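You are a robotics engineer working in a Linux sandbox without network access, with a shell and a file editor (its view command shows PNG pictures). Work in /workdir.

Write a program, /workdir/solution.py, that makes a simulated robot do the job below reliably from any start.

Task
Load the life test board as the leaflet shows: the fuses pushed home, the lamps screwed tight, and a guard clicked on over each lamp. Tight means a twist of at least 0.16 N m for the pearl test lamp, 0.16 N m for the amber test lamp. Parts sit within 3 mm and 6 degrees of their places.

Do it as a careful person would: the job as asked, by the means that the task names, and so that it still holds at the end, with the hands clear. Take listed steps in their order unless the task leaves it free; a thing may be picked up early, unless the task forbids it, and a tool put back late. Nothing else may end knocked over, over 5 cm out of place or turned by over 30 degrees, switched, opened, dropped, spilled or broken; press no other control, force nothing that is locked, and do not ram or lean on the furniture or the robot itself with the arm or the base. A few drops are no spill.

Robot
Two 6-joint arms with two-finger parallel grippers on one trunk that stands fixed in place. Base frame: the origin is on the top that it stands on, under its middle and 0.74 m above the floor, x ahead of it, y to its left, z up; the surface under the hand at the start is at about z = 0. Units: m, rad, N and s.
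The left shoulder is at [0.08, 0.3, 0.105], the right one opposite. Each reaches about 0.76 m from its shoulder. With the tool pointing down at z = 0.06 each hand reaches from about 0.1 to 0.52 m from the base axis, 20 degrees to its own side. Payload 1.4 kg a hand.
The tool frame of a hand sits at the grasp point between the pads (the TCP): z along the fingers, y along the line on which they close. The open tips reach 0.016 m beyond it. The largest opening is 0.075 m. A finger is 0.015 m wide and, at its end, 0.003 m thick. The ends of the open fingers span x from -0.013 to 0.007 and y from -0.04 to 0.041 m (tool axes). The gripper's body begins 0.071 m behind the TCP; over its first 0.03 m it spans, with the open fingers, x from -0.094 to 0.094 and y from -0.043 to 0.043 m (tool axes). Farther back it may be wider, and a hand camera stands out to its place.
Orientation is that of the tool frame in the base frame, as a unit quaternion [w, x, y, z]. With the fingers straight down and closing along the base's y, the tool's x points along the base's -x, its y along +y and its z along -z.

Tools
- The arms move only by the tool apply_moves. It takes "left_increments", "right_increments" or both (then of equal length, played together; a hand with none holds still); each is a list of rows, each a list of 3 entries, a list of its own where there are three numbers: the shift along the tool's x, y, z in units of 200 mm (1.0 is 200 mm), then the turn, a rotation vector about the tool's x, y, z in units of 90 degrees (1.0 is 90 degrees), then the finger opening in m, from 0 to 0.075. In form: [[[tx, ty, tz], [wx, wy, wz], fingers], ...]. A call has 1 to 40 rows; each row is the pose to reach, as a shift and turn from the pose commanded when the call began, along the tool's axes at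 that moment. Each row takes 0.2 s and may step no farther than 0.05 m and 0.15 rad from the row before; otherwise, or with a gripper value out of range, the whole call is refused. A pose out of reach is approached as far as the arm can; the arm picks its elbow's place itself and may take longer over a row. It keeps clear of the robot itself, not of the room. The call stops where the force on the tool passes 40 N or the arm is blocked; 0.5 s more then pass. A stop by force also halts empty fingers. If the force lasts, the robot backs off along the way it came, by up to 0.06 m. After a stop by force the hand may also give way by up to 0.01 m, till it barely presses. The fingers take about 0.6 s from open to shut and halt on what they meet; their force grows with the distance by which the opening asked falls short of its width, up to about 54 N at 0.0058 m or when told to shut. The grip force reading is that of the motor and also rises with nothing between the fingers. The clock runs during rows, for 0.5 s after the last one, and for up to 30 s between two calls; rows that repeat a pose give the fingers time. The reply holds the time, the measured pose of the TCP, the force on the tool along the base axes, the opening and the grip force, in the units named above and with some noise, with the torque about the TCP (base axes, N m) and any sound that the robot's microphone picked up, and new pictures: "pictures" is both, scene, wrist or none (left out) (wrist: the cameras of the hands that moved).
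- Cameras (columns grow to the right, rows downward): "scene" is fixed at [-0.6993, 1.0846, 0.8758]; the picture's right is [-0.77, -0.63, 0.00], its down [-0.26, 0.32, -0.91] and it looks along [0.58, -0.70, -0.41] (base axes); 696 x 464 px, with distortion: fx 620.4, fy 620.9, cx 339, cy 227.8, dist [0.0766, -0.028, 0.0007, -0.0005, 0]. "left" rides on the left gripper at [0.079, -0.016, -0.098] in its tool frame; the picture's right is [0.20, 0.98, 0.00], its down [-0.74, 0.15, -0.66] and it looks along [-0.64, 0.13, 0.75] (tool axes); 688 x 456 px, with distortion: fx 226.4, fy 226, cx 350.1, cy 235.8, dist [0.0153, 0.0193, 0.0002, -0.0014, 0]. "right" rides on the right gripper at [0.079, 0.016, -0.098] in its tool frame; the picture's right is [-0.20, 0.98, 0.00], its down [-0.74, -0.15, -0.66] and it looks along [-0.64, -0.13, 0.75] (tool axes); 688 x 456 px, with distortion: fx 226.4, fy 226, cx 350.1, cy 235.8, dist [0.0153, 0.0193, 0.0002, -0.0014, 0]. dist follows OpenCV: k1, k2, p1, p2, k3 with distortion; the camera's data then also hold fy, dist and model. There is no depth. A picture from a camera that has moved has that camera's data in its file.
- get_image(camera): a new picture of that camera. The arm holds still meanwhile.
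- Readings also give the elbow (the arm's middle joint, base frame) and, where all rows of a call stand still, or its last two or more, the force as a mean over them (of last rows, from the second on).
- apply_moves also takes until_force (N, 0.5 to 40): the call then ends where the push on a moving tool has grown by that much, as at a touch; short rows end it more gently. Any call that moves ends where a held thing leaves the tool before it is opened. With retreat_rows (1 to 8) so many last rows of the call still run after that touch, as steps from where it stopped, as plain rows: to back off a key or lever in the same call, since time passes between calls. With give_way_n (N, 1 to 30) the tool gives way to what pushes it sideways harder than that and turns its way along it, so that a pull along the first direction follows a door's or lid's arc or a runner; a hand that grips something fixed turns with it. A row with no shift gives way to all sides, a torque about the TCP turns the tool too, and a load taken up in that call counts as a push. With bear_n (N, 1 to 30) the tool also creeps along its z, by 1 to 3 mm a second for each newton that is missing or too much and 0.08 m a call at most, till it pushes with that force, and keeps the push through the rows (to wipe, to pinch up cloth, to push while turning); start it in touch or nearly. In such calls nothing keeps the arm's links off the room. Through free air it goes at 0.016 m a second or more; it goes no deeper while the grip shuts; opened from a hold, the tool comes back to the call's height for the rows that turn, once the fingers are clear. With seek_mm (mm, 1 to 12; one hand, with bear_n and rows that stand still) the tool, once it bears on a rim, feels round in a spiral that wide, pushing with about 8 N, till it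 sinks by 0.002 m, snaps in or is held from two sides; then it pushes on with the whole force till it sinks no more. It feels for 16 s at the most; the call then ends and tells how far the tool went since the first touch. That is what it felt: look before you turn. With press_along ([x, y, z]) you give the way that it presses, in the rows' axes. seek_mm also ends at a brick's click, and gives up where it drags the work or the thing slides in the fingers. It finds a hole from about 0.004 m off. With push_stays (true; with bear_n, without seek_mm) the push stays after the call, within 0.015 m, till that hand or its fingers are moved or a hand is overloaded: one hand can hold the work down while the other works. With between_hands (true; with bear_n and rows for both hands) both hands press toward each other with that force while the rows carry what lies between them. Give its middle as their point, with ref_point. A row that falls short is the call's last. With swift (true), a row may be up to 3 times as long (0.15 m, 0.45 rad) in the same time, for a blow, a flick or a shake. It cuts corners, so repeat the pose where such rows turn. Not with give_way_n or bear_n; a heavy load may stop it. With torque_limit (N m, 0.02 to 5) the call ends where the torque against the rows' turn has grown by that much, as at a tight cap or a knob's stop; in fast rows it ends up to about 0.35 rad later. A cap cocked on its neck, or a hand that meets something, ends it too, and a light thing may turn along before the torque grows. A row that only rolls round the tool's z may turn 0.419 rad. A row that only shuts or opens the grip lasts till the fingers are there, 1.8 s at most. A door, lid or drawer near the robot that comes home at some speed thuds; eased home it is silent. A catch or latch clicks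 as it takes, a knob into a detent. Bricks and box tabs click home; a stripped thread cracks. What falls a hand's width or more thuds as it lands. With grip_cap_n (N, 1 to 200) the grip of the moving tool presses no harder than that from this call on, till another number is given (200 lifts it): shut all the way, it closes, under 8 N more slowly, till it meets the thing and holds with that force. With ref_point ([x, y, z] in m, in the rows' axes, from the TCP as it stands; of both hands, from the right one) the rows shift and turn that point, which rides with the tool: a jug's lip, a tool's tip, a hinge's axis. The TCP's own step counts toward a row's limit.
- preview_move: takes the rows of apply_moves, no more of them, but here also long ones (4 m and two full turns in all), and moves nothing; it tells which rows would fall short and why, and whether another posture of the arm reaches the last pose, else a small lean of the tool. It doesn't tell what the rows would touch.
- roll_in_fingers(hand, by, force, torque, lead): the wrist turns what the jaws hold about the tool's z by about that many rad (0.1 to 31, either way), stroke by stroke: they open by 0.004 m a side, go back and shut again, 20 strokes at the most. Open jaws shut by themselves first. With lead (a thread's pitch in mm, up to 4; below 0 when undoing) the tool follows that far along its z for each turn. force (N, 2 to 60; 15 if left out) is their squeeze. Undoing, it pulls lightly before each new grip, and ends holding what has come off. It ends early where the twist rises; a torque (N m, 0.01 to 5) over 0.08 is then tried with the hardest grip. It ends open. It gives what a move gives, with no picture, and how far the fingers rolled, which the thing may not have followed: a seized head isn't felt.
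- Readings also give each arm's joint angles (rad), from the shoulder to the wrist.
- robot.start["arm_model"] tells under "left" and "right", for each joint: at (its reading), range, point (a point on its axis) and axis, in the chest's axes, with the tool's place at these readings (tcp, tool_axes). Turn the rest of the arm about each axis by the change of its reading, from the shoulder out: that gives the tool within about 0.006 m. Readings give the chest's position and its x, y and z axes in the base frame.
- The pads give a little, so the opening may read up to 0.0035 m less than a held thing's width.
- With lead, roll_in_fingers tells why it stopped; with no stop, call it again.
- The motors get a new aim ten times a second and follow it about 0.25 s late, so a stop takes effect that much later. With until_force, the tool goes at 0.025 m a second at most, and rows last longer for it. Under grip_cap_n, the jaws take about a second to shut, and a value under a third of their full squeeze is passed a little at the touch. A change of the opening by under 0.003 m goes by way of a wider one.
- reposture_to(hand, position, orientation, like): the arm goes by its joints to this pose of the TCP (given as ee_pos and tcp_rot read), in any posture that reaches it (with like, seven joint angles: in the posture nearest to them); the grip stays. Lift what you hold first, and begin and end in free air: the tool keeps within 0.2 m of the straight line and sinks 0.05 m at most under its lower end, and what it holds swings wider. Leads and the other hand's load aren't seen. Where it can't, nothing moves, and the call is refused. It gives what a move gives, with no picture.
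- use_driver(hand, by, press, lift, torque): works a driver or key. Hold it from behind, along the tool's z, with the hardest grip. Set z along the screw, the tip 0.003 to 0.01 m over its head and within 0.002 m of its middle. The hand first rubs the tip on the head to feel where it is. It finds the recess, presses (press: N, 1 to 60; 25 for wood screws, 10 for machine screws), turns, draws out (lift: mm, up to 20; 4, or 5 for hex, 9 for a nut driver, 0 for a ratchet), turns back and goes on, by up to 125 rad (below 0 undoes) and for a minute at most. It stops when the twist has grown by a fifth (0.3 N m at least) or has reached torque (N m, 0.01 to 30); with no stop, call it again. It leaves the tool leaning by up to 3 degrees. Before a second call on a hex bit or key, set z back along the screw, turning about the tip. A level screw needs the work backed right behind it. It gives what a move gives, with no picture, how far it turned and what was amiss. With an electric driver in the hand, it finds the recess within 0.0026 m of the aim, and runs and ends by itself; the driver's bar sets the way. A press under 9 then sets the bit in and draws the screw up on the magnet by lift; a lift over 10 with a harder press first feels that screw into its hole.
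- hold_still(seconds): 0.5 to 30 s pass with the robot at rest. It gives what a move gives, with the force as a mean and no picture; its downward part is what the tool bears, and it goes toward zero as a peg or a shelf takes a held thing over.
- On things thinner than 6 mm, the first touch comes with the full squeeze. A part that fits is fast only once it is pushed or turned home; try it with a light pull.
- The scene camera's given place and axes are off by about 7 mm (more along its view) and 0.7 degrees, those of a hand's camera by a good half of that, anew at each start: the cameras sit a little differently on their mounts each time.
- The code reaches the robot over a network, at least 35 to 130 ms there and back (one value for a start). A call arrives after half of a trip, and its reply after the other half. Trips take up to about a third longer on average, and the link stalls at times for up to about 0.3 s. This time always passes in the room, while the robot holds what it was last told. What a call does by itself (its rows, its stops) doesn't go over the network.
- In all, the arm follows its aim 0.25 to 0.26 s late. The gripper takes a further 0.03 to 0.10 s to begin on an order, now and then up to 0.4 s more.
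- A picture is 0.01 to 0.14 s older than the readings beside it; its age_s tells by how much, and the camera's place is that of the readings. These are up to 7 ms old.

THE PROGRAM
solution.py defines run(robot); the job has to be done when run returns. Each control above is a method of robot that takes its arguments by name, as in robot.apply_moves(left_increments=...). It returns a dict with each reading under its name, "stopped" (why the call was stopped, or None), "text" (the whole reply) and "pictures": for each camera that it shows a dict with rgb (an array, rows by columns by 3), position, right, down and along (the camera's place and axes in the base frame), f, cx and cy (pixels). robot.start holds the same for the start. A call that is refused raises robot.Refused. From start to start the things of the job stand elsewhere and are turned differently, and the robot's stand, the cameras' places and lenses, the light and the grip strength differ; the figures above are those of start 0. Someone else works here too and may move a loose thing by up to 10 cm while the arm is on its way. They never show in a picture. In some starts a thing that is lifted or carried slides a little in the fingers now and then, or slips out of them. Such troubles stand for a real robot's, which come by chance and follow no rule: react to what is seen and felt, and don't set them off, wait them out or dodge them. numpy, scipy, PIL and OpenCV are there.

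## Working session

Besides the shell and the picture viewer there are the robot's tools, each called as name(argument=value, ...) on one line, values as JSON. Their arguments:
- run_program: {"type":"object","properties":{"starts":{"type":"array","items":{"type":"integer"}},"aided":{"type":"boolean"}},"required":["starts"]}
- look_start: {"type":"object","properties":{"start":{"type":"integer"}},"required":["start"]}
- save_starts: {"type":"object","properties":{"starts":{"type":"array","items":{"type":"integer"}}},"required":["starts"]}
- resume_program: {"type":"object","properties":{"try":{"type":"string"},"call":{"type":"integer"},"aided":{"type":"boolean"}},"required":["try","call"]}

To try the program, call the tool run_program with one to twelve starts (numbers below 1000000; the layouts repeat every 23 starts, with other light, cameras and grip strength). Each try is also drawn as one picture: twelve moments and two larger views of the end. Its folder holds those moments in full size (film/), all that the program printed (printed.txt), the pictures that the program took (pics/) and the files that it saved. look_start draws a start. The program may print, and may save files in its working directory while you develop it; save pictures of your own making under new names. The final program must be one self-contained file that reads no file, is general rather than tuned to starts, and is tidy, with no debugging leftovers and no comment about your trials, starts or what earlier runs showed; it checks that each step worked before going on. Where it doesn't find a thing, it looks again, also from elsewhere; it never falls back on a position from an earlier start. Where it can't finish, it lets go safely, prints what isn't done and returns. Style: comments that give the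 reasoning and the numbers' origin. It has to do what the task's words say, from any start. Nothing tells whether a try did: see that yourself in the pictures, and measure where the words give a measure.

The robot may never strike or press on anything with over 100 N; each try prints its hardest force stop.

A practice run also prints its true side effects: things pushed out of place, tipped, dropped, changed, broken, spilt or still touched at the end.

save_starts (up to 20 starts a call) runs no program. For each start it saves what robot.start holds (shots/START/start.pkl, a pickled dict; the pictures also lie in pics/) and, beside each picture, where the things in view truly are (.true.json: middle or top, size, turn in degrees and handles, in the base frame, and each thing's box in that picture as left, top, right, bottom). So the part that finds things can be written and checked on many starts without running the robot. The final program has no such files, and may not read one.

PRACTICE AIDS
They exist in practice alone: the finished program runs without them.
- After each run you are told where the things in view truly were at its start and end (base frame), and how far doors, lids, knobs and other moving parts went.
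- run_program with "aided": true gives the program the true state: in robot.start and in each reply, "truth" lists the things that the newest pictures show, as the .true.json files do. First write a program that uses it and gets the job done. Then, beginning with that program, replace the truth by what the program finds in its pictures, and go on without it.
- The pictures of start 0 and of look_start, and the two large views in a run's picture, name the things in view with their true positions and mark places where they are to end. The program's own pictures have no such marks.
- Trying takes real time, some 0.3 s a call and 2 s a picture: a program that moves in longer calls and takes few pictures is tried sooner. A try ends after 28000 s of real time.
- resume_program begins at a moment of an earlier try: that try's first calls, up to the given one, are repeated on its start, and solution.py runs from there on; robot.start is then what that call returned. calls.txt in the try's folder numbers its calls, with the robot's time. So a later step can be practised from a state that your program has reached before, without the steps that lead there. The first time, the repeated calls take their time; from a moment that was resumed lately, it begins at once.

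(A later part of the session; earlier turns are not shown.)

```bash
cd /workdir && cat src/d_parts.py
```

```text
# ---------------------------------------------------------------- the parts
# A part's frame lies at its foot, with z up its axis. Sizes are fitted to close-up pictures.

DOWN = turn("y", np.pi)    # fingers straight down, closing along y, the camera on the robot's side
FALLEN_RISE = 0.025        # the lift that frees a part which lies on its side


class Part:
    """Each kind of part states:

    name, and COLOURS at stations 1 to 5 as the leaflet shows them;
    REST_Z, the height of its foot where it is laid out, and FREE_RISE, the lift that frees it there;
    RANGE, how far it may stand from the middle of its fellows, even after being moved by 0.1 m;
    SEAT, its foot's x and z on the board, and SEAT_RISE, the lift that frees it there;
    GRIP_Z, the height at which it is held, and NIP, the tool's x and z of that point;
    YAWS and TILTS of the tool about that point, and BALLS (z, radius) that enclose it in the hand;
    FEWEST_POINTS of its outline that a picture has to show, and their LEAST_SHARE of those in view;
    LYING, the height of that point and the tilt of its axis when it has fallen over;
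    BLOB, the radius of the patch of colour round that point.
    """

    YAWS = np.arange(-180, 180, 15) * DEG
    FALLEN_TILTS = np.array([-90, -70, -58, -52, -44, -36, 0, 12, 24, 36, 44, 52, 58, 70, 90]) * DEG
    ROUND = True       # so that it may stand turned any way
    SNAPS = True       # it clicks home under PUSH (N), and is not screwed in
    SQUEEZE = 25       # N: ample for a part's weight and a lamp's twist, and gentle on glass
    WOBBLE = 0.02      # rad that it may lean towards a pad
    LEAST_SHARE = 0.55

    def __init__(self, colour, T):
        self.colour, self.pose = colour, T
        self.rise = self.FREE_RISE
        self.station = None      # the station that it stands on
        self.done = False
        self.waiting = False     # set down on the way to its station
        self.quality = 0.0       # of the sighting that gave its pose
        self.evidence = 0.0      # of all sightings

    def __str__(self):
        return f"{self.colour} {self.name}"

    @property
    def grip_point(self):
        return apply(self.pose, self.GRIP_Z * UP)

    @property
    def fallen(self):
        return self.pose is not None and tilt_of(self.pose) > DEG

    @property
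    def tilts(self):
        return self.FALLEN_TILTS if self.fallen else self.TILTS

    @property
    def nip(self):
        return self.NIP

    @classmethod
    def lying(cls, grip_point, heading):
        return shift(*grip_point) @ turn("z", heading) @ turn("y", cls.LYING[1]) @ shift(0, 0, -cls.GRIP_Z)

    def grasp(self, yaw, tilt):
        """The tool's pose in the part's frame."""
        return shift(0, 0, self.GRIP_Z) @ turn("z", yaw) @ turn("y", -tilt) @ DOWN @ shift(-self.nip[0], 0, -self.nip[1])

    def fit(self, picture, T, spread, reaches, hidden=None, bare=False):
        """Fit the part near the pose T; spread is that of its grip point and its turn, in base axes."""
        camera, centre = inv(picture.pose), apply(T, self.GRIP_Z * UP)
        return Fit(picture, lambda eye: self.edges(eye, bare), lambda x: camera @ about(centre, twist(x)) @ T,
                   spread, reaches, hidden=hidden)

    def fit_views(self, pictures, T, reaches):
        """Fit the part to several pictures at once; gives how well it agrees (0 to 1) and its pose."""
        wide = spread_of(0.01, 0.3)
        for reach in reaches:
            fits = [self.fit(picture, T, wide, [reach], bare=True) for picture in pictures]
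            x = np.linalg.solve(np.linalg.inv(wide) + sum(fit.information for fit in fits),
                                sum(np.linalg.solve(fit.covariance, fit.x) for fit in fits))
            T = about(apply(T, self.GRIP_Z * UP), twist(x)) @ T
        fits = [self.fit(picture, T, spread_of(0.001, 0.01), [2], bare=True) for picture in pictures]
        coloured = np.mean([self.coloured(picture, fit.pose, fit.edges) for picture, fit in zip(pictures, fits)])
        return np.mean([fit.matched.mean() for fit in fits]) * min(1, coloured / 0.6), T

    def search(self, pictures, point):
        """The same for a part that lies any way round with its grip point near that point."""
        around = point + 0.02 * np.vstack([np.eye(3), -np.eye(3)])
        views = sorted((picture for picture in pictures if apply(inv(picture.pose), point)[2] > 0.05
                        and picture.free(picture.project(around)).all()), key=lambda p: norm(p.pose[:3, 3] - point))[:3]
        if len(views) < 2:
            return 0.0, None
        turns = product(range(0, 360, 15 if self.ROUND else 30), (0.15, 0.7, self.LYING[1]), (0,) if self.ROUND else (0, 90))
        starts = [shift(*point) @ turn("z", heading * DEG) @ turn("y", tilt) @ turn("z", roll * DEG)
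                  @ shift(0, 0, -self.GRIP_Z) for heading, tilt, roll in turns]
        rough = sorted((self.fit_views(views[:2], T, (9, 5)) for T in starts), key=lambda fit: -fit[0])
        return max((self.fit_views(views, T, (6, 4, 3, 2)) for _, T in rough[:6]), key=lambda fit: fit[0])

    def upright(self, T):
        """The pose of a standing part that has its grip point where T has it."""
        return shift(*apply(T, self.GRIP_Z * UP) - self.GRIP_Z * UP) @ turn("z", 0 if self.ROUND else yaw_of(T))

    def cover(self, picture, mask, T):
        """Mark in a mask what the part hides at the pose T."""
        local = inv(picture.pose) @ T
        picture.cover(mask, apply(local, self.edges(inv(local)[:3, 3], True)[:, :3]), 2)

    def coloured(self, picture, local, edges):
        """The share of the part's colour within these edges, at a pose in the camera's frame."""
        return is_colour(picture.sample(picture.pixels(apply(local, self.within(edges)))), self.colour).mean()

    def is_shown(self, picture, fit):
        """Whether a fit is this part: most of its outline is there, and its colour within."""
        return (fit.count >= self.FEWEST_POINTS and fit.share >= Part.LEAST_SHARE
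                and self.coloured(picture, fit.pose, fit.edges[fit.visible]) > 0.4)

    def is_gone(self, picture):
        """Whether a picture shows the part's place well, and next to none of its colour there."""
        local = inv(picture.pose) @ self.pose
        points = apply(local, self.within(self.edges(inv(local)[:3, 3], False)))
        within = picture.pixels(points)
        if norm(local[:3, 3]) > 0.35 or points[:, 2].min() < 0.02 or picture.free(within).mean() < 0.5:
            return False
        return is_colour(picture.sample(within[picture.free(within)]), self.colour).mean() < 0.1

    def within(self, edges):
        """Points well inside the outline."""
        return (edges[:, :3] + self.GRIP_Z * UP) / 2

    def rack(self):
        """Solids for the piece of its rack around the part."""
        return []


class Fuse(Part):
    name, COLOURS = "fuse", ("red", "blue", "red", "red", "blue")
    REST_Z, FREE_RISE, RANGE = 0.005, 0.020, 0.22
    SEAT, SEAT_RISE = (BASE_X, BASE_TOP - 0.012), 0.015      # its pins are 12 mm long
    GRIP_Z, NIP = 0.027, (-0.002, 0.007)
    YAWS, TILTS = np.array([0, 90, -90, 180]) * DEG, np.array([0, 10, 20, 30, 40, -10, -20]) * DEG
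    BALLS = ((0.009, 0.011), (0.024, 0.017))
    FEWEST_POINTS, ROUND, WOBBLE = 16, False, 0.006
    PUSH, SQUEEZE = 18, 40       # the pads' friction has to bear the push
    LYING, BLOB = (0.007, 90 * DEG), 0.012

    @property
    def nip(self):
        """A fallen fuse is so low that only the very tips get at it."""
        return (0.0, 0.015) if self.fallen else self.NIP

    def width(self, grasp):
        return 0.030 if abs(grasp[1, 1]) > 0.7 else 0.014

    def opening(self, grasp):
        """Lengthwise, the fingers have to go down the 18 mm gaps between the fuses."""
        return 0.041 if abs(grasp[1, 1]) > 0.7 else 0.032

    def solids(self):
        return [solid(self.pose, 0, 0.036, 0.007, 0.015)]

    def rack(self):
        return [solid(self.pose, 0, 0.009, 0.015, 0.024)]

    def edges(self, eye, bare):
        """The body is a box with rounded edges; a face seen at under 12 degrees only mirrors the mat."""
        colour, rounding = REDDISH if self.colour == "red" else BLUISH, 0.0016
        centre, half, axes = 0.0246 * UP, np.array([0.0067, 0.0148, 0.0122]) - rounding, np.eye(3)
        edges = []
        for i, count in enumerate((4, 7, 6)):
            for s, t in ((1, 1), (1, -1), (-1, 1), (-1, -1)):
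                a, b = s * axes[i - 1], t * axes[i - 2]
                points = centre + (a + b + np.linspace(-0.8, 0.8, count)[:, None] * axes[i]) * half
                edges.append(crease_edge(eye, points, axes[i], a, b, colour, grazing=0.2))
        edges = np.vstack(edges)
        normal = unit(np.cross(edges[:, 3:6], eye - edges[:, :3]))
        edges[:, 6:9] = normal * np.sign((normal * edges[:, 6:9]).sum(1))[:, None]
        edges[:, :3] += rounding * edges[:, 6:9]
        return np.vstack([edges, self.pin_edges(eye)]) if bare else edges

    @staticmethod
    def pin_edges(eye):
        """The flanks of the brass pins, as far as the body does not hide them."""
        edges = np.vstack([cone_edge(eye - [0, y, 0], (0.002, 0.001), (0.002, 0.011), [1, 0, -1], 3) + y * np.eye(12)[1]
                           for y in (PIN_Y, -PIN_Y)])
        sight = eye - edges[:, :3]
        at_body = edges[:, :2] + sight[:, :2] * (0.0124 - edges[:, 2:3]) / np.maximum(sight[:, 2:], 1e-6)
        return edges[(np.abs(at_body) > [0.009, 0.017]).any(1)]

    def within(self, edges):
        """Near the body's outline, for the top bears white lettering."""
        return (edges[:, :3] - 0.002 * edges[:, 6:9])[edges[:, 2] > 0.011]

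    @classmethod
    def guesses(cls, picture, cell=0.003):
        places, rgb, seen = top_view(picture, cls.REST_Z + 0.025, cell)
        for colour in ("red", "blue"):
            score = cv2.GaussianBlur((seen & is_colour(rgb, colour)).astype(np.float32), None, 0.009 / cell)
            for _, i, j in peaks(score, 7, 9, 0.3):
                at = shift(*places[i, j, :2], cls.REST_Z)
                yield colour, [at @ turn("z", yaw * DEG) for yaw in (0, 25, -25, 55, -55, 90)]


class Lamp(Part):
    name, COLOURS = "lamp", ("pearl", "amber", "pearl", "pearl", "amber")
    REST_Z, FREE_RISE, RANGE = 0.005, 0.026, 0.25
    SEAT, SEAT_RISE = (HOLDER_X, HOLDER_TOP - 0.0173), 0.021    # where it meets the thread
    GRIP_Z, NIP = 0.064, (-0.002, 0.002)                        # the bulb's middle
    THREAD, LEAD = 0.009, 0.0036 / (2 * np.pi)                 # how far it screws in, and per rad
    TILTS = np.arange(0, 41, 8) * DEG
    BALLS = ((0.011, 0.014), (0.035, 0.016), (0.064, 0.0245))
    FEWEST_POINTS, SNAPS = 18, False
    LYING, BLOB = (0.024, 79 * DEG), 0.022

    def width(self, grasp):
        return 0.049

    def opening(self, grasp):
        return 0.068

    def solids(self):
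        return [solid(self.pose, 0.012, 0.05, radius=0.015), solid(self.pose, 0.06, 0.064, radius=0.0245)]

    def rack(self):
        return [solid(self.pose, 0, 0.018, 0.05, 0.05)]

    def edges(self, eye, bare):
        """Glass and metal are lighter or darker than what lies behind them, as the light falls."""
        centre, radius = self.GRIP_Z * UP, 0.0241
        neck = ((0.0129, 0.008), (0.0129, 0.028), (0.0152, 0.038), (0.0202, 0.050))[0 if bare else 2:]
        edges = [cone_edge(eye, low, high, ANY_STEP, 4) for low, high in zip(neck, neck[1:])]
        if bare:
            edges.append(rim_edge(eye, 0.0127, 0.0078, -1, 1, ANY_STEP, 24))
        edges = np.vstack(edges)
        behind_bulb = norm(np.cross(unit(edges[:, :3] - eye), centre - eye)) < radius
        bulb = ball_edge(eye, centre, radius, ANY_STEP, 40)
        return np.vstack([edges[~behind_bulb], bulb[bulb[:, 8] > -0.45]])

    @classmethod
    def guesses(cls, picture, cell=0.004):
        places, rgb, seen = top_view(picture, cls.REST_Z + cls.GRIP_Z, cell)
        for colour in ("pearl", "amber"):
            mask = (seen & is_colour(rgb, colour)).astype(np.float32)
            score = cv2.GaussianBlur(mask, None, 0.012 / cell) - 0.7 * cv2.GaussianBlur(mask, None, 0.035 / cell)
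            for _, i, j in peaks(score, 14, 10, 0.33):
                at = shift(*places[i, j, :2], cls.REST_Z)
                away = unit(places[i, j] - picture.pose[:3, 3]) * [1, 1, 0]
                yield colour, [shift(*s * away) @ at for s in (0, 0.02, -0.02)]


class Guard(Part):
    name, COLOURS = "guard", ("black",) * 5
    REST_Z, FREE_RISE, RANGE = 0.0, 0.010, 0.40
    SEAT, SEAT_RISE = (HOLDER_X, BOARD_TOP), 0.093      # its ring has to pass the bulb's top
    GRIP_Z, NIP = 0.108, (0.0015, 0.012)                # the fingertips hold the knob, clear of its flange
    TILTS = np.array([0, 10, 18, 24, 30, 36, 42]) * DEG
    BALLS = ((0.016, 0.033), (0.045, 0.031), (0.072, 0.030))
    FALLEN_TILTS = Part.FALLEN_TILTS[Part.FALLEN_TILTS >= 0]     # else the fingers' flare meets the flange
    FEWEST_POINTS, LEAST_SHARE = 30, 0.45               # wires and lamp hide some of the ring
    PUSH = 10
    LYING, BLOB = (0.025, 94 * DEG), 0.010

    def __str__(self):
        return self.name

    def width(self, grasp):
        return 0.018

    def opening(self, grasp):
        return 0.044

    def solids(self):
        return [solid(self.pose, 0.01, 0.07, radius=0.030), solid(self.pose, 0.09, 0.105, radius=0.012)]

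    def edges(self, eye, bare):
        """Only the black ring and knob count; the wires mirror the mat.

        Lit from above they are as bright as the mat in the shade, but less green.
        """
        colour = [0.3, -1.0, 0.0]
        rims = ((0.0291, 0, -1, 1, 32), (0.0291, 0.0112, 1, 1, 32), (0.0261, 0, -1, -1, 24), (0.0261, 0.0112, 1, -1, 24),
                (0.0118, 0.0942, -1, 1, 20), (0.0088, 0.1136, 1, 1, 20))
        return np.vstack([rim_edge(eye, radius, z, up, out, colour, count) for radius, z, up, out, count in rims]
                         + [cone_edge(eye, (0.0291, 0), (0.0291, 0.0112), colour, 2),
                            cone_edge(eye, (0.0088, 0.105), (0.0088, 0.1136), colour, 3)])

    def cover(self, picture, mask, T):
        """A cage hides next to nothing."""

    def within(self, edges):
        on_ring = edges[:, 2:3] < 0.05
        return np.where(on_ring, unit(edges[:, :3] * [1, 1, 0]) * 0.0276 + 0.0056 * UP, 0.103 * UP)

    @classmethod
    def guesses(cls, picture, cell=0.003):
        places, rgb, seen = top_view(picture, 0.006, cell)
        radius = norm(np.moveaxis(np.mgrid[-16:17, -16:17], 0, -1)) * cell
        ring, around = np.abs(radius - 0.028) < 0.004, (radius < 0.018) | (np.abs(radius - 0.043) < 0.005)
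        black = (seen & is_colour(rgb, "black")).astype(np.float32)
        score = cv2.filter2D(black, -1, ring / ring.sum() - around / around.sum())
        for _, i, j in peaks(score, 10, 12, 0.2):
            yield "black", [shift(*places[i, j, :2], cls.REST_Z)]


KINDS = (Fuse, Lamp, Guard)    # in the leaflet's order


def find_parts(picture, kind):
    """The parts of a kind that a picture shows standing as they were laid out."""
    found = []
    for colour, guesses in kind.guesses(picture):
        part, fits = kind(colour, None), []
        for guess in guesses:
            fits.append(part.fit(picture, guess, [0.015, 0.015, 0.0015, 0.01, 0.01, 0.4], (9, 6, 4, 3, 2)))
            if fits[-1].share > 0.85:
                break
        fit = max(fits, key=lambda f: f.score)
        if part.is_shown(picture, fit):
            part.pose = part.upright(picture.pose @ fit.pose)
            part.evidence = fit.share ** 2 * fit.count / len(fit.edges)
            part.quality = part.evidence / norm(fit.pose[:3, 3]) ** 2
            found.append(part)
    return found


def colour_map(pictures, colour, z, cell):
    """How far the pictures, the near ones above all, agree on a colour at each place of a level."""
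    total, weights = 0, 10      # as if one more picture, from 0.3 m, showed nothing
    for picture in pictures:
        places, rgb, seen = top_view(picture, z, cell)
        weight = seen / (norm(places - picture.pose[:3, 3]) ** 2 + 0.01)
        total, weights = total + weight * is_colour(rgb, colour), weights + weight
    return total / weights


def new_patches(pictures, earlier, kind, colour, cell=0.005):
    """The points at which a patch of a part's colour has turned up since the earlier pictures."""
    levels = np.arange(kind.LYING[0], kind.GRIP_Z + 0.045, kind.BLOB)
    gain = np.array([cv2.GaussianBlur(colour_map(pictures, colour, z, cell) - colour_map(earlier, colour, z, cell),
                                      None, kind.BLOB / 2 / cell) for z in levels])
    places = top_view(pictures[0], 0, cell)[0]
    return [places[i, j] + levels[gain[:, i, j].argmax()] * UP for _, i, j in peaks(gain.max(0), 16, 9, 0.25)]
```

```bash
cd /workdir && cat dev/ev.sh; W=150 N=90 dev/ev.sh runs/020_start23
```

```text
#!/bin/bash
# events of runs
for d in "$@"; do echo "== $d"; grep -h "MISHAP\|DROP\|BARRED\|GONE\|Traceback\|Error\|<.*>\|NOTE" $d/trace.txt | grep -v "{'heard': 'snap'}\|{'heard': 'click'}\|torque grew\|<preview_move>" | cut -c1-${W:-150} | awk '{k=$0; sub(/^\[[^]]*\]/,"",k); if(k==p){c++} else {if(c)print "   x"c+1; c=0; print}; p=k} END{if(c)print "   x"c+1}' | head -${N:-14}; done
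== runs/020_start23
[44 80s] DROP blue fuse [ 257.4 -362.2   85.8]
[44 80s] MISHAP the blue fuse slipped out of the fingers
[124 230s] DROP amber lamp [ 318.6 -125.   128.2]
[124 230s] MISHAP the amber lamp slipped out of the fingers
[196 364s] DROP guard [ 317.5 -125.9  241.4]
[196 364s] MISHAP the guard slipped out of the fingers
[307 617s] MISHAP the guard did not go in
   x5
[606 1285s] NOTE fuse:ok+fallen lamp:ok guard:FAIL
```

```bash
cd /workdir && awk -F'[[ ]' '$2>=40 && $2<=260' runs/020_start23/trace.txt | grep -v " board \|settle" | cut -c1-200 | head -90
```

```text
[44 80s] DROP blue fuse [ 257.4 -362.2   85.8]
[44 80s] MISHAP the blue fuse slipped out of the fingers
[70 122s]    NEW blue fuse [ 146.5 -186. ] 0.38
[76 143s]    EXAMINED blue fuse 0.23 (array([ 146.1, -230.4,   22.4]), 'TRUE [0.146, -0.209, 0.007] err [ 2.2 -0.9 21.4] tilt 90/70.6 yaw 3/122.1')
[76 143s]    strays blue [np.float64(0.92)]
[82 164s]    EXAMINED blue fuse 0.89 (array([ 123.5, -212.8,    7.8]), 'TRUE [0.146, -0.209, 0.007] err [-1.2  0.4  0.6] tilt 90/90.9 yaw 3/2.3')
[82 164s] PLAN 5 right blue fuse [180.7 -59.4] yaw 0 tilt 0 to 4 [ 259.9 -364.2]  cost 5.2
[83 164s]    <preview_move> {'every row is in reach': ''}
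[85 174s]    locate blue fuse 34 1.0 [-0.3  0.   0.5] [-0.   0.1  0.1] TRUE [0.184, -0.056, 0.023] err [-1.1  0.8  1.5] tilt 0/0.1 yaw 4/3.5
[87 177s]    locate blue fuse 34 1.0 [-0.1  0.2 -0.9] [-0.  -0.   0.7] TRUE [0.184, -0.056, 0.023] err [-1.2  0.9  0.6] tilt 0/0.1 yaw 4/4.2
[93 184s]    gripped 0.0293 [-0.8 -0.4 -0.2] [ 0. -1. -3.]
[94 186s]    lifted 0.46832790888959136 -0.7043853405703272 0.0293 [ 0.6  0.7 -1.4]
[95 186s]    <preview_move> {'every row is in reach': ''}
[97 192s]    hold blue fuse 24 1.0 [-0.7  0.2 -0.2] [ 0.1  0.1 -0. ] TRUE [0.265, -0.361, 0.069] err [-0.4 -0.  -0.2] tilt 0/0.5 yaw 1/-0.1
[99 193s]    hold blue fuse 24 1.0 [-0.6  0.2 -0.3] [ 0.   0.1 -0. ] TRUE [0.262, -0.359, 0.056] err [-0.9 -0.2  0.4] tilt 1/0.4 yaw 1/-0.1
[102 198s]    lowered [-0.5 -0.1  6.2] [-0.2 -0.5 -0.3] [0.8 0.1 7.6]
[103 201s]    <apply_moves> {'heard': 'snap'}
[103 201s]    pressed 0.4773878582485964 [-0.1 -0.2  7.6] 1
[107 204s]    locate blue fuse 34 1.0 [-1.3  0.3  2.3] [ 0.  -0.  -0.6] TRUE [0.264, -0.36, 0.042] err [-1.3  0.3  2.3] tilt 0/0.0 yaw 0/-0.6
[107 204s] PLAN 2 right amber lamp [ 301.2 -504.6] yaw -45 tilt 8 to 1 [ 321.1 -124.4]  cost 3.1
[108 204s]    <preview_move> {'every row is in reach': ''}
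[110 208s]    locate amber lamp 41 0.93 [-0.1  0.2  0.3] [ 0. -0.  0.] TRUE [0.306, -0.499, 0.049] err [-0.9 -0.3  1.8] tilt 0/0.0 yaw 12/0.3
[112 210s]    locate amber lamp 37 0.95 [ 0.5 -0.3  0.3] [-0.  0.  0.] TRUE [0.306, -0.499, 0.049] err [-0.3 -0.6  2.1] tilt 0/0.0 yaw 12/0.3
[115 214s]    gripped 0.0473 [-0.3  0.1  0.4] [1. 2. 1.]
[116 216s]    lifted -0.6987276452282707 -0.14510993163836633 0.0473 [-0.6 -0.1 -1.7]
[117 216s]    <preview_move> {'every row is in reach': ''}
[124 230s] DROP amber lamp [ 318.6 -125.   128.2]
[124 230s] MISHAP the amber lamp slipped out of the fingers
[149 272s]    strays amber [np.float64(0.79), np.float64(0.38), np.float64(0.45)]
[155 304s]    EXAMINED amber lamp 0.88 (array([ 306. , -168. ,   22.1]), 'TRUE [0.308, -0.164, 0.066] err [ 0.1 -0.1  0.1] tilt 0/1.6 yaw 81/-45.0')
[155 304s] PLAN 2 right amber lamp [ 304.5 -168.7] yaw 30 tilt 8 to 1 [ 321.1 -124.4]  cost -5.0
[156 304s]    <preview_move> {'every row is in reach': ''}
[158 311s]    locate amber lamp 37 0.86 [-0.1  0.  -0.6] [-0.  0.  0.] TRUE [0.308, -0.164, 0.066] err [-0.5 -0.3 -0.5] tilt 0/0.0 yaw 81/0.3
[160 314s]    locate amber lamp 32 0.82 [-0.2  0.1  1. ] [-0. -0. -0.] TRUE [0.308, -0.164, 0.066] err [-0.7 -0.2  0.5] tilt 0/0.0 yaw 81/0.3
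[164 319s]    gripped 0.0473 [0.2 1.  0.5] [-1.  0.  4.]
[165 321s]    lifted -0.01294153028275069 0.7625084417739667 0.0473 [-0.3 -0.4 -2. ]
[166 321s]    <preview_move> {'every row is in reach': ''}
[168 325s]    hold amber lamp 57 0.86 [-0.6  0.3  0.4] [ 0.3  0.3 -0. ] TRUE [0.324, -0.122, 0.108] err [0.2 0.3 0.2] tilt 1/0.7 yaw 112/29.8
[170 326s]    hold amber lamp 56 0.85 [-0.4  0.3  0.5] [ 0.7  0.2 -0.1] TRUE [0.323, -0.121, 0.094] err [ 0.1 -0.1  0.8] tilt 1/0.6 yaw 112/29.8
[173 332s]    lowered [-0.1 -0.5  0.4] [-0.2 -0.1 -0. ] [-1.   0.3  3.2]
[174 334s]    touched 0.4480114333324653 [0.9 2.4 7.1]
[178 338s]    locate amber lamp 40 0.89 [-0.7 -0.9  1.2] [-0.1  0.   0. ] TRUE [0.324, -0.12, 0.076] err [-0.7 -0.9  1.2] tilt 0/0.1 yaw 112/0.0
[178 338s] PLAN 2 right guard [111.8  81.4] yaw 75 tilt 18 to 1 [ 321.1 -124.4]  cost 14.9
[179 338s]    <preview_move> {'every row is in reach': ''}
[181 342s]    locate guard 76 0.88 [ 0.  0. -0.] [ 0.4 -0.1 -0. ] TRUE [0.113, 0.084, 0.057] err [ 0.9  1.  -0.3] tilt 0/0.4 yaw -9/0.3
[183 345s]    locate guard 71 0.83 [-1.  -0.2  0.9] [0.4 0.  0. ] TRUE [0.113, 0.084, 0.057] err [-0.2  0.9  0.6] tilt 0/0.4 yaw -9/0.3
[187 350s]    gripped 0.0167 [ 0.3 -0.6  0.6] [2. 1. 0.]
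[188 352s]    lifted 0.03926473753713272 -1.6816965545883855 0.0167 [-0.2 -3.  -1.8]
[189 352s]    <preview_move> {'every row is in reach': ''}
[196 364s] DROP guard [ 317.5 -125.9  241.4]
[196 364s] MISHAP the guard slipped out of the fingers
[218 402s]    NEW guard [108.5  48.1] 2.38
[223 428s]    EXAMINED guard 0.72 (array([107.7,  48.6,   2. ]), 'TRUE [0.11, 0.052, 0.057] err [-0.   0.4  2. ] tilt 0/0.4 yaw -9/-89.5')
[223 428s] PLAN 2 right guard [108.   49.2] yaw 90 tilt 24 to 1 [ 321.1 -124.4]  cost 7.0
[225 437s]    <preview_move> {'every row is in reach': ''}
[227 443s]    locate guard 77 0.9 [-0. -0.  0.] [ 0.5  0.  -0. ] TRUE [0.11, 0.052, 0.057] err [0.1 0.5 0.2] tilt 0/0.5 yaw -9/0.3
[229 446s]    locate guard 75 0.87 [-0.7  0.4  0.4] [ 0.7 -0.1  0. ] TRUE [0.11, 0.052, 0.057] err [-0.5  1.   0.6] tilt 0/0.7 yaw -9/0.3
[236 456s]    gripped 0.0167 [ 0.3 -0.6 -0.4] [ 4. -1.  1.]
[237 458s]    lifted 0.25181323013220847 -0.24797481877034122 0.0167 [-1.4 -2.4 -1.5]
[238 458s]    <preview_move> {'every row is in reach': ''}
[240 463s]    hold guard 70 0.88 [-0.3  0.3 -0.4] [ 0.7 -0.1 -0.3] TRUE [0.323, -0.12, 0.181] err [-0.1 -0.1  0.1] tilt 2/1.2 yaw -53/-45.1
[242 465s]    hold guard 64 0.8 [-0.3  0.3 -0.5] [ 0.7 -0.1 -0.3] TRUE [0.323, -0.119, 0.169] err [-0.7 -0.3  0.4] tilt 1/0.7 yaw -53/-45.1
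[245 471s]    lowered [1.5 0.5 4.9] [ 0.4 -0.3  0.3] [0.3 0.2 4. ]
[246 474s]    pressed 4.6461686884440505 [0.8 0.4 3.9] 0
[247 478s]    pressed 4.5430677288866645 [-0.1 -0.4  4.8] 0
[248 480s]    pulled 13.979632219400358 [-2.3 -1.3 -0.7]
[250 484s]    hold guard 67 0.84 [-0.3  0.3 -0.5] [ 0.3  0.4 -0.1] TRUE [0.324, -0.121, 0.171] err [-0.9  0.1  0.5] tilt 1/0.6 yaw -53/-45.0
[252 489s]    lowered [0.6 0.7 4.9] [ 0.3 -0.1 -0.1] [1.6 0.4 1.7]
[253 492s]    pressed 4.582387814630142 [-1.3 -0.5  2.4] 0
[254 496s]    pressed 4.418253601364504 [-0.3 -0.7  5. ] 0
[255 497s]    pulled 12.889560526176451 [-1.  -0.9 -2.5]
[257 501s]    hold guard 67 0.84 [-0.4  0.3 -0.5] [ 0.1  0.8 -0.1] TRUE [0.325, -0.12, 0.172] err [-0.2 -0.3 -0.2] tilt 1/0.5 yaw -54/-44.9
```

View /workdir/runs/020_start23/film.png

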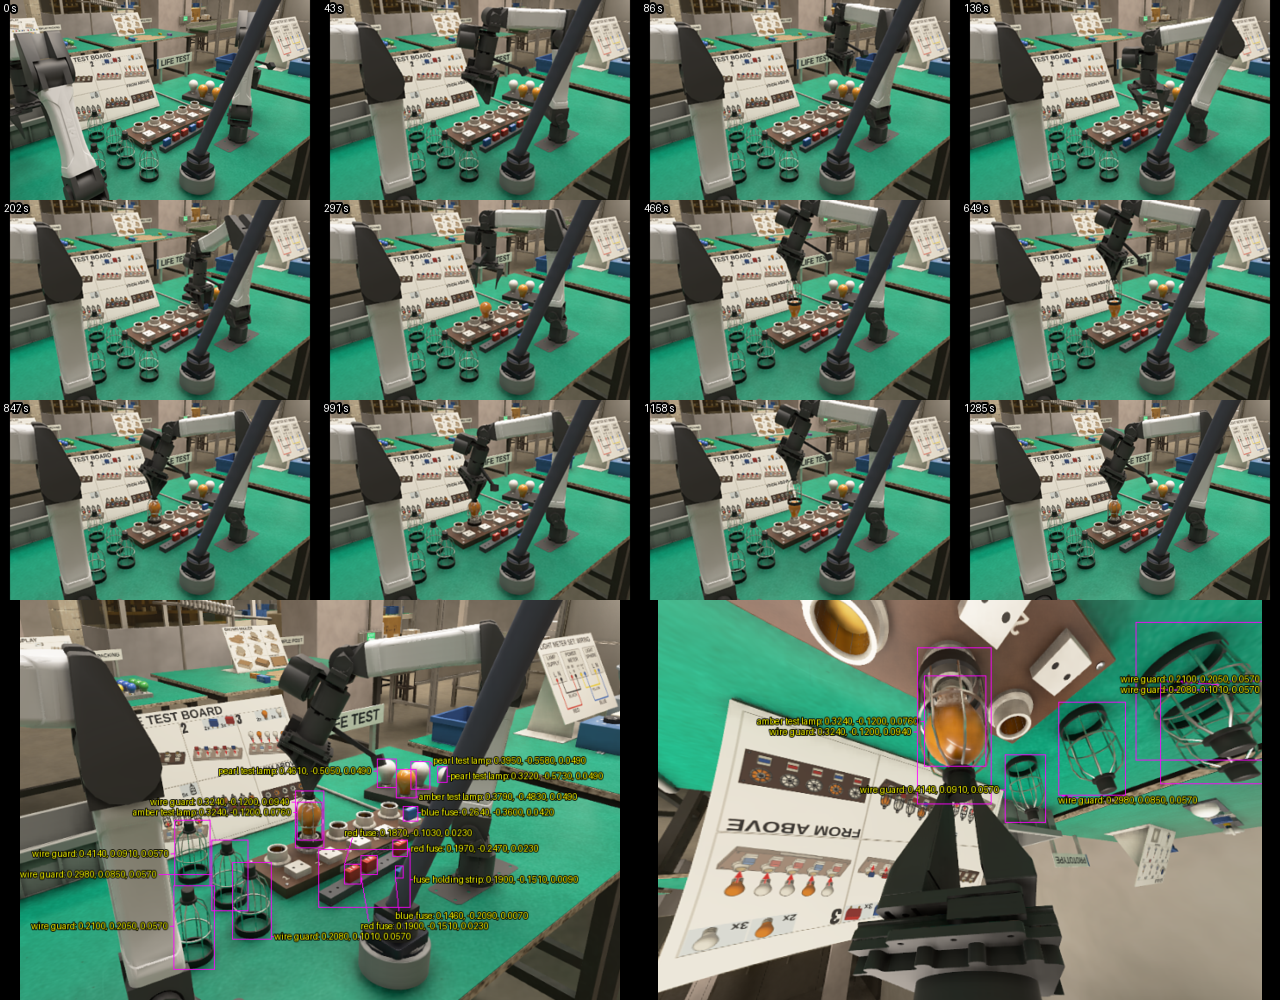

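```bash
cd /workdir && cat dev/dbg.py && cat src/f_plan.py
```

```text
import glob,pickle,time,sys,json,os
for _f in sorted(glob.glob('/workdir/src/[a-y]_*.py')): exec(compile(open(_f).read(),_f,'exec'))
np.set_printoptions(precision=4,suppress=True,linewidth=220)
def save(f,im): cv2.imwrite('/workdir/tmp/'+f,np.ascontiguousarray(np.clip(im,0,255).astype(np.uint8)[...,::-1]))
def views(run,h):
    L=pickle.load(open('/workdir/runs/'+run+'/log.pkl','rb')); out=[]; last={}
    for n,(name,kw,r,cmd) in enumerate(L):
        last={**last,**r}
        if h in (r.get('pictures') or {}):
            c=Picture(r['pictures'][h]); c.r=last; c.n=n; c.q=np.array(last[h+'_joint angles'])[[0,1,3,4,5,6]]; c.cmd=cmd[h]; c.opening=last[h+'_grip_width']
            c.tool=pose(Rotation.from_quat(last[h+'_tcp_rot'],scalar_first=True).as_matrix(),last[h+'_ee_pos']); out.append(c)
    return out
def big(p,S=2): return cv2.resize(p.rgb,None,fx=S,fy=S,interpolation=cv2.INTER_CUBIC).clip(0,255).astype(np.uint8)
def dots(im,px,S=2,col=(255,0,255),r=16):
    for p in px:
        if np.abs(p).max()<3000: cv2.circle(im,tuple(np.round(((p+.5)*S-.5)*16).astype(int).tolist()),r,col,-1,cv2.LINE_AA,4)
    return im
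def drawfit(p,f,S=2,im=None):
    if im is None: im=big(p,S)
    px=p.pixels(apply(f.pose,f.edges[:,:3]))
    dots(im,px[f.matched],S,(255,0,255)); dots(im,px[f.visible&~f.matched],S,(255,255,0)); return im
def grid(ims,cols):
    h=max(i.shape[0] for i in ims);w=max(i.shape[1] for i in ims); M=np.zeros(((len(ims)+cols-1)//cols*h,cols*w,3),np.uint8)
    for k,i in enumerate(ims): M[k//cols*h:k//cols*h+i.shape[0],k%cols*w:k%cols*w+i.shape[1]]=i
    return M
def load(run):
    run=sorted(glob.glob('/workdir/runs/'+run))[-1]
    return pickle.load(open(run+'/log2.pkl','rb'))
def pic(L,n,cam=None):
    ps=L[n][2]['pictures']; p=ps[cam] if cam else list(ps.values())[0]
    return Picture({**p,'rgb':cv2.imdecode(p['rgb'],1)})
def note(*a): print(*a)
def keep(*a): pass
def truth(*a): return ''
def looks(N): return {n:o for n,name,o in N if name=='look'}
def restore(L,N,n):
    """picture n with pose and mask as the run had them"""
    o=looks(N)[n]; p=pic(L,n); p.pose=o['pose']; p.opening=o['opening']; mount=inv(o['tool'])@o['pose']
    class C: pass
    a=C(); a.side=1 if o['hand']=='left' else -1; a.calibration=C(); a.calibration.mount=lambda:mount; a.calibration.tool=lambda *k:o['tool']; p.q=p.heading=0; Arm.orient(a,p); return p,o
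KIND={k.name:k for k in KINDS}
def T_of(r,h): return pose(Rotation.from_quat(r[h+'_tcp_rot'],scalar_first=True).as_matrix(),r[h+'_ee_pos'])
def moves(L):
    ch={h:Chain(L[0][2],h) for h in HANDS}; aim={}; q={h:ch[h].solve(T_of(L[0][2],h)) for h in HANDS}; out=[]
    for n,(name,kw,r) in enumerate(L):
        if name=='reposture_to':
            h=kw['hand']; aim[h]=pose(Rotation.from_quat(kw['orientation'],scalar_first=True).as_matrix(),kw['position']); q[h]=ch[h].solve(T_of(r,h))
        elif name=='apply_moves':
            h='left' if 'left_increments' in kw else 'right'; rows=kw[h+'_increments']; a0=ch[h].solve(aim[h])
            aim[h]=aim[h]@pose(rot(np.array(rows[-1][1])*np.pi/2),np.array(rows[-1][0])*.2); q1=ch[h].solve(T_of(r,h))
            out.append(dict(n=n,h=h,rows=len(rows),a0=a0,a1=ch[h].solve(aim[h]),q0=q[h],q1=q1,F=np.array(r[h+'_ft_force']),stopped=r['stopped'],fingers=rows[-1][2],chain=ch[h])); q[h]=q1
    return out
class Replay:
    """a robot that gives back the replies of a run"""
    class Refused(Exception): pass
    def __init__(s,L): s.L=L; s.n=0; s.start=L[0][2]
    def __getattr__(s,name):
        def f(**kw):
            s.n+=1; assert s.L[s.n][0]==name,(s.n,name,s.L[s.n][0]); r=dict(s.L[s.n][2])
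            if r.get('pictures'): r['pictures']={c:{**p,'rgb':cv2.imdecode(p['rgb'],1)} for c,p in r['pictures'].items()}
            return r
        return f
# ---------------------------------------------------------------- keeping clear

# The gripper as balls (x, y, z, radius in mm, tool frame), a finger's y counted from its pad.
# Body and camera are drawn some 5 mm too large, for what is known less well away from the fingers.
FINGER_BALLS = np.array([[4, 2, 14, 2], [-3, 2, 14, 2], [-10, 2, 7, 2], [4, 3, 0, 3], [-6, 3, 0, 3], [-16, 2, 0, 2],
                         [3, 4, -14, 4], [-12, 4, -14, 4], [-27, 3, -14, 3], [0, 7, -30, 8], [-20, 7, -30, 8],
                         [-38, 5, -30, 7], [-5, 13, -52, 15], [-30, 12, -52, 15], [-52, 10, -54, 13],
                         [-10, 12, -80, 18], [-44, 12, -80, 18], [-72, 10, -80, 16]]) / 1000
BODY_BALLS = np.array([[x, y, -90, 25] for x in (-8, -44, -76) for y in (-24, 24)]
                      + [[-44, 0, -130, 40], [-44, 0, -175, 42], [85, 0, -108, 32], [40, 0, -125, 22]]) / 1000
FAR_ENOUGH = 0.025     # more clearance than this is not looked for
LEAST_MARGIN = 0.025   # rad that a joint keeps from its end, to be led past its friction


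def gripper_balls(opening):
    finger = FINGER_BALLS + [0, opening / 2, 0, 0]
    return np.vstack([finger, finger * [1, -1, 1, 1], BODY_BALLS])


def rod(a, b, radius):
    z = unit(b - a)
    x = unit(np.cross([0.01, 1, 0.02], z))
    return solid(pose(np.c_[x, np.cross(z, x), z], a), 0, norm(b - a), radius=radius)


class Space:
    """What one arm has to keep clear of, and ways through it."""

    def __init__(self, arm, solids):
        self.arm, self.solids = arm, solids

    def distance(self, points, radii):
        """From balls to the nearest solid, up to FAR_ENOUGH."""
        distance = np.full(len(points), FAR_ENOUGH)
        low, reach = points[:, 2] - radii, radii + FAR_ENOUGH
        for T, half, radius in self.solids:
            size = np.abs(T[:3, :3]) @ half + radius
            near = np.flatnonzero(low < T[2, 3] + size[2] + FAR_ENOUGH)
            near = near[np.abs(points[near, 1] - T[1, 3]) < size[1] + reach[near]]
            beyond = np.maximum(np.abs((points[near] - T[:3, 3]) @ T[:3, :3]) - half, 0)
            distance[near] = np.minimum(distance[near], norm(beyond) - radius - radii[near])
        return distance

    def clearance(self, q, balls):
        """The least distance from balls that ride with the tool to the solids, bench and upper arm."""
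        points, radii = apply(self.arm.calibration.tool(q), balls[:, :3]), balls[:, 3]
        flat = self.distance(points.reshape(-1, 3), np.broadcast_to(radii, points.shape[:-1]).ravel())
        corners = apply(self.arm.calibration.base(), self.arm.chain.corners(q))
        shoulder, upper = corners[..., :1, :], corners[..., 1:2, :] - corners[..., :1, :]
        along = np.clip(((points - shoulder) * upper).sum(-1) / (upper ** 2).sum(-1), 0, 1)
        own = norm(points - shoulder - along[..., None] * upper) - 0.035
        return np.minimum(flat.reshape(points.shape[:-1]), np.minimum(points[..., 2], own) - radii).min(-1)

    def cost(self, q, balls):
        """How awkward each of a stack of short paths is; infinite where it cannot be run."""
        margin = self.arm.chain.margin(q).min(-1)
        cost = np.full(margin.shape, np.inf)
        able = margin > LEAST_MARGIN
        if able.any():
            clearance = self.clearance(q[able], balls).min(-1)
            tight = (np.maximum(0.012 - clearance, 0) / 0.005) ** 2 + np.maximum(0.1 - margin[able], 0) / 0.1
            cost[able] = np.where(clearance > 0.002, tight, np.inf)
        return cost

    def way_out(self, tools, length=0.055):
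        """Joint angles that draw the open hand back from grasps, along its fingers."""
        return self.arm.joints_leaning(tools[..., None, :, :] @ shift(0, 0, -np.linspace(0, length, 5)))

    def access(self, tools, opening, rise):
        """The cost of each grasp: the open hand comes or goes, and the shut one rises or sinks."""
        lift = self.arm.joints(shift(0, 0, np.linspace(0, rise + 0.003, 3)) @ tools[..., None, :, :])
        cost = self.cost(lift, gripper_balls(opening - 0.012))
        for posture, extra in self.arm.shunned:
            cost[norm((lift[..., 0, :] - posture) * [0.5, 1, 1, 1, 0.5, 0.3]) < 0.15] += extra
        able = np.isfinite(cost)
        if able.any():
            cost[able] += self.cost(self.way_out(tools[able]), gripper_balls(opening))
        # A near hand is stiffer and surer, and so is a wrist near the middle of its range.
        far = norm((tools[..., :3, 3] - self.arm.foot)[..., :2])
        # The robot may balk where the gripper's body comes within 0.16 m of the shoulder.
        folded = np.maximum(0.16 - norm(apply(tools, [0.02, 0, -0.1]) - self.arm.foot - 0.1 * UP), 0)
        stretched = np.maximum(0.8 - lift[..., -1, 2], 0)     # the straighter the elbow, the worse it steers
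        return (cost + (far / 0.35) ** 2 + 0.3 * lift[..., 0, 5] ** 2 + lift[..., 0, 4] ** 2
                + folded / 0.02 + (stretched / 0.25) ** 2)

    def admits(self, tool, rise):
        """Ask the robot about a grasp; one that it will not take is barred from now on."""
        postures = np.vstack([self.arm.joints(shift(0, 0, np.array([0, rise])) @ tool), self.way_out(tool)[2::2]])
        admitted = self.arm.admits(postures)
        if not admitted:
            note("   BARRED", postures[0])  #D
            self.arm.shunned.append((postures[0], np.inf))
        return admitted

    def waypoints(self, q, anchor):
        """Postures above and beside one, each with the lowest point of the load at some height."""
        tool = self.arm.calibration.tool(q)
        low = apply(tool, anchor)
        radial = (low - self.arm.foot) * [1, 1, 0]
        out, aside = unit(radial), np.cross(UP, unit(radial))
        sideways = [0 * out, 0.04 * out, -0.04 * out, 0.05 * aside, -0.05 * aside, 0.3 * out - radial]
        heights = [z for z in (low[2] + 0.025, low[2] + 0.06, 0.12, 0.145, 0.175) if low[2] < z < 0.2] or [low[2]]
        tools = np.array([shift(x, y, z - low[2]) @ tool for x, y, _ in sideways for z in heights])
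        q = self.arm.joints_leaning(tools, anchor, 45 * DEG)
        return q[self.arm.chain.margin(q) > LEAST_MARGIN]

    def route(self, start, goal, balls):
        """Postures that lead from start to goal in straight joint moves, or None.

        A leg costs its length, and more the closer it passes things. Only the legs of the route
        that looks cheapest are examined, till that route is known throughout.
        """
        ahead = balls[(balls[:, 2] + balls[:, 3]).argmax(), :3] * [1, 0, 1]
        nodes = np.vstack([start, goal, self.waypoints(start, ahead), self.waypoints(goal, ahead)])
        lengths = norm((nodes[:, None] - nodes) * [0.35, 0.3, 0.3, 0.2, 0.2, 0.1])    # about m
        costs, known = 10 * lengths + 0.7, np.zeros(lengths.shape, bool)
        least = min(0.005, self.clearance(nodes[:2], balls).min() - 0.001)
        legs = [(0, 1)]
        while legs:
            runs = [np.linspace(nodes[i], nodes[j], int(lengths[i, j] / 0.012) + 2) for i, j in legs]
            q, cuts = np.vstack(runs), np.cumsum([len(run) for run in runs])[:-1]
            gaps = np.where(self.arm.chain.margin(q) > -0.05, self.clearance(q, balls), -1)
            for (i, j), gap in zip(legs, np.split(gaps, cuts)):
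                closeness = (((FAR_ENOUGH - gap) / 0.012) ** 2).mean() * lengths[i, j] / 0.012
                costs[i, j] = costs[j, i] = costs[i, j] + closeness if gap.min() > least else np.inf
                known[i, j] = known[j, i] = True
            total, before = dijkstra(costs, indices=0, return_predecessors=True)
            if np.isinf(total[1]):
                return None
            path = [1]
            while path[0] != 0:
                path.insert(0, before[path[0]])
            legs = [(i, j) for i, j in zip(path, path[1:]) if not known[i, j]]
            if legs and not known[0, 2]:
                legs = [(i, j) for i in (0, 1) for j in range(2, len(nodes))]
        return nodes[path[1:]]
```

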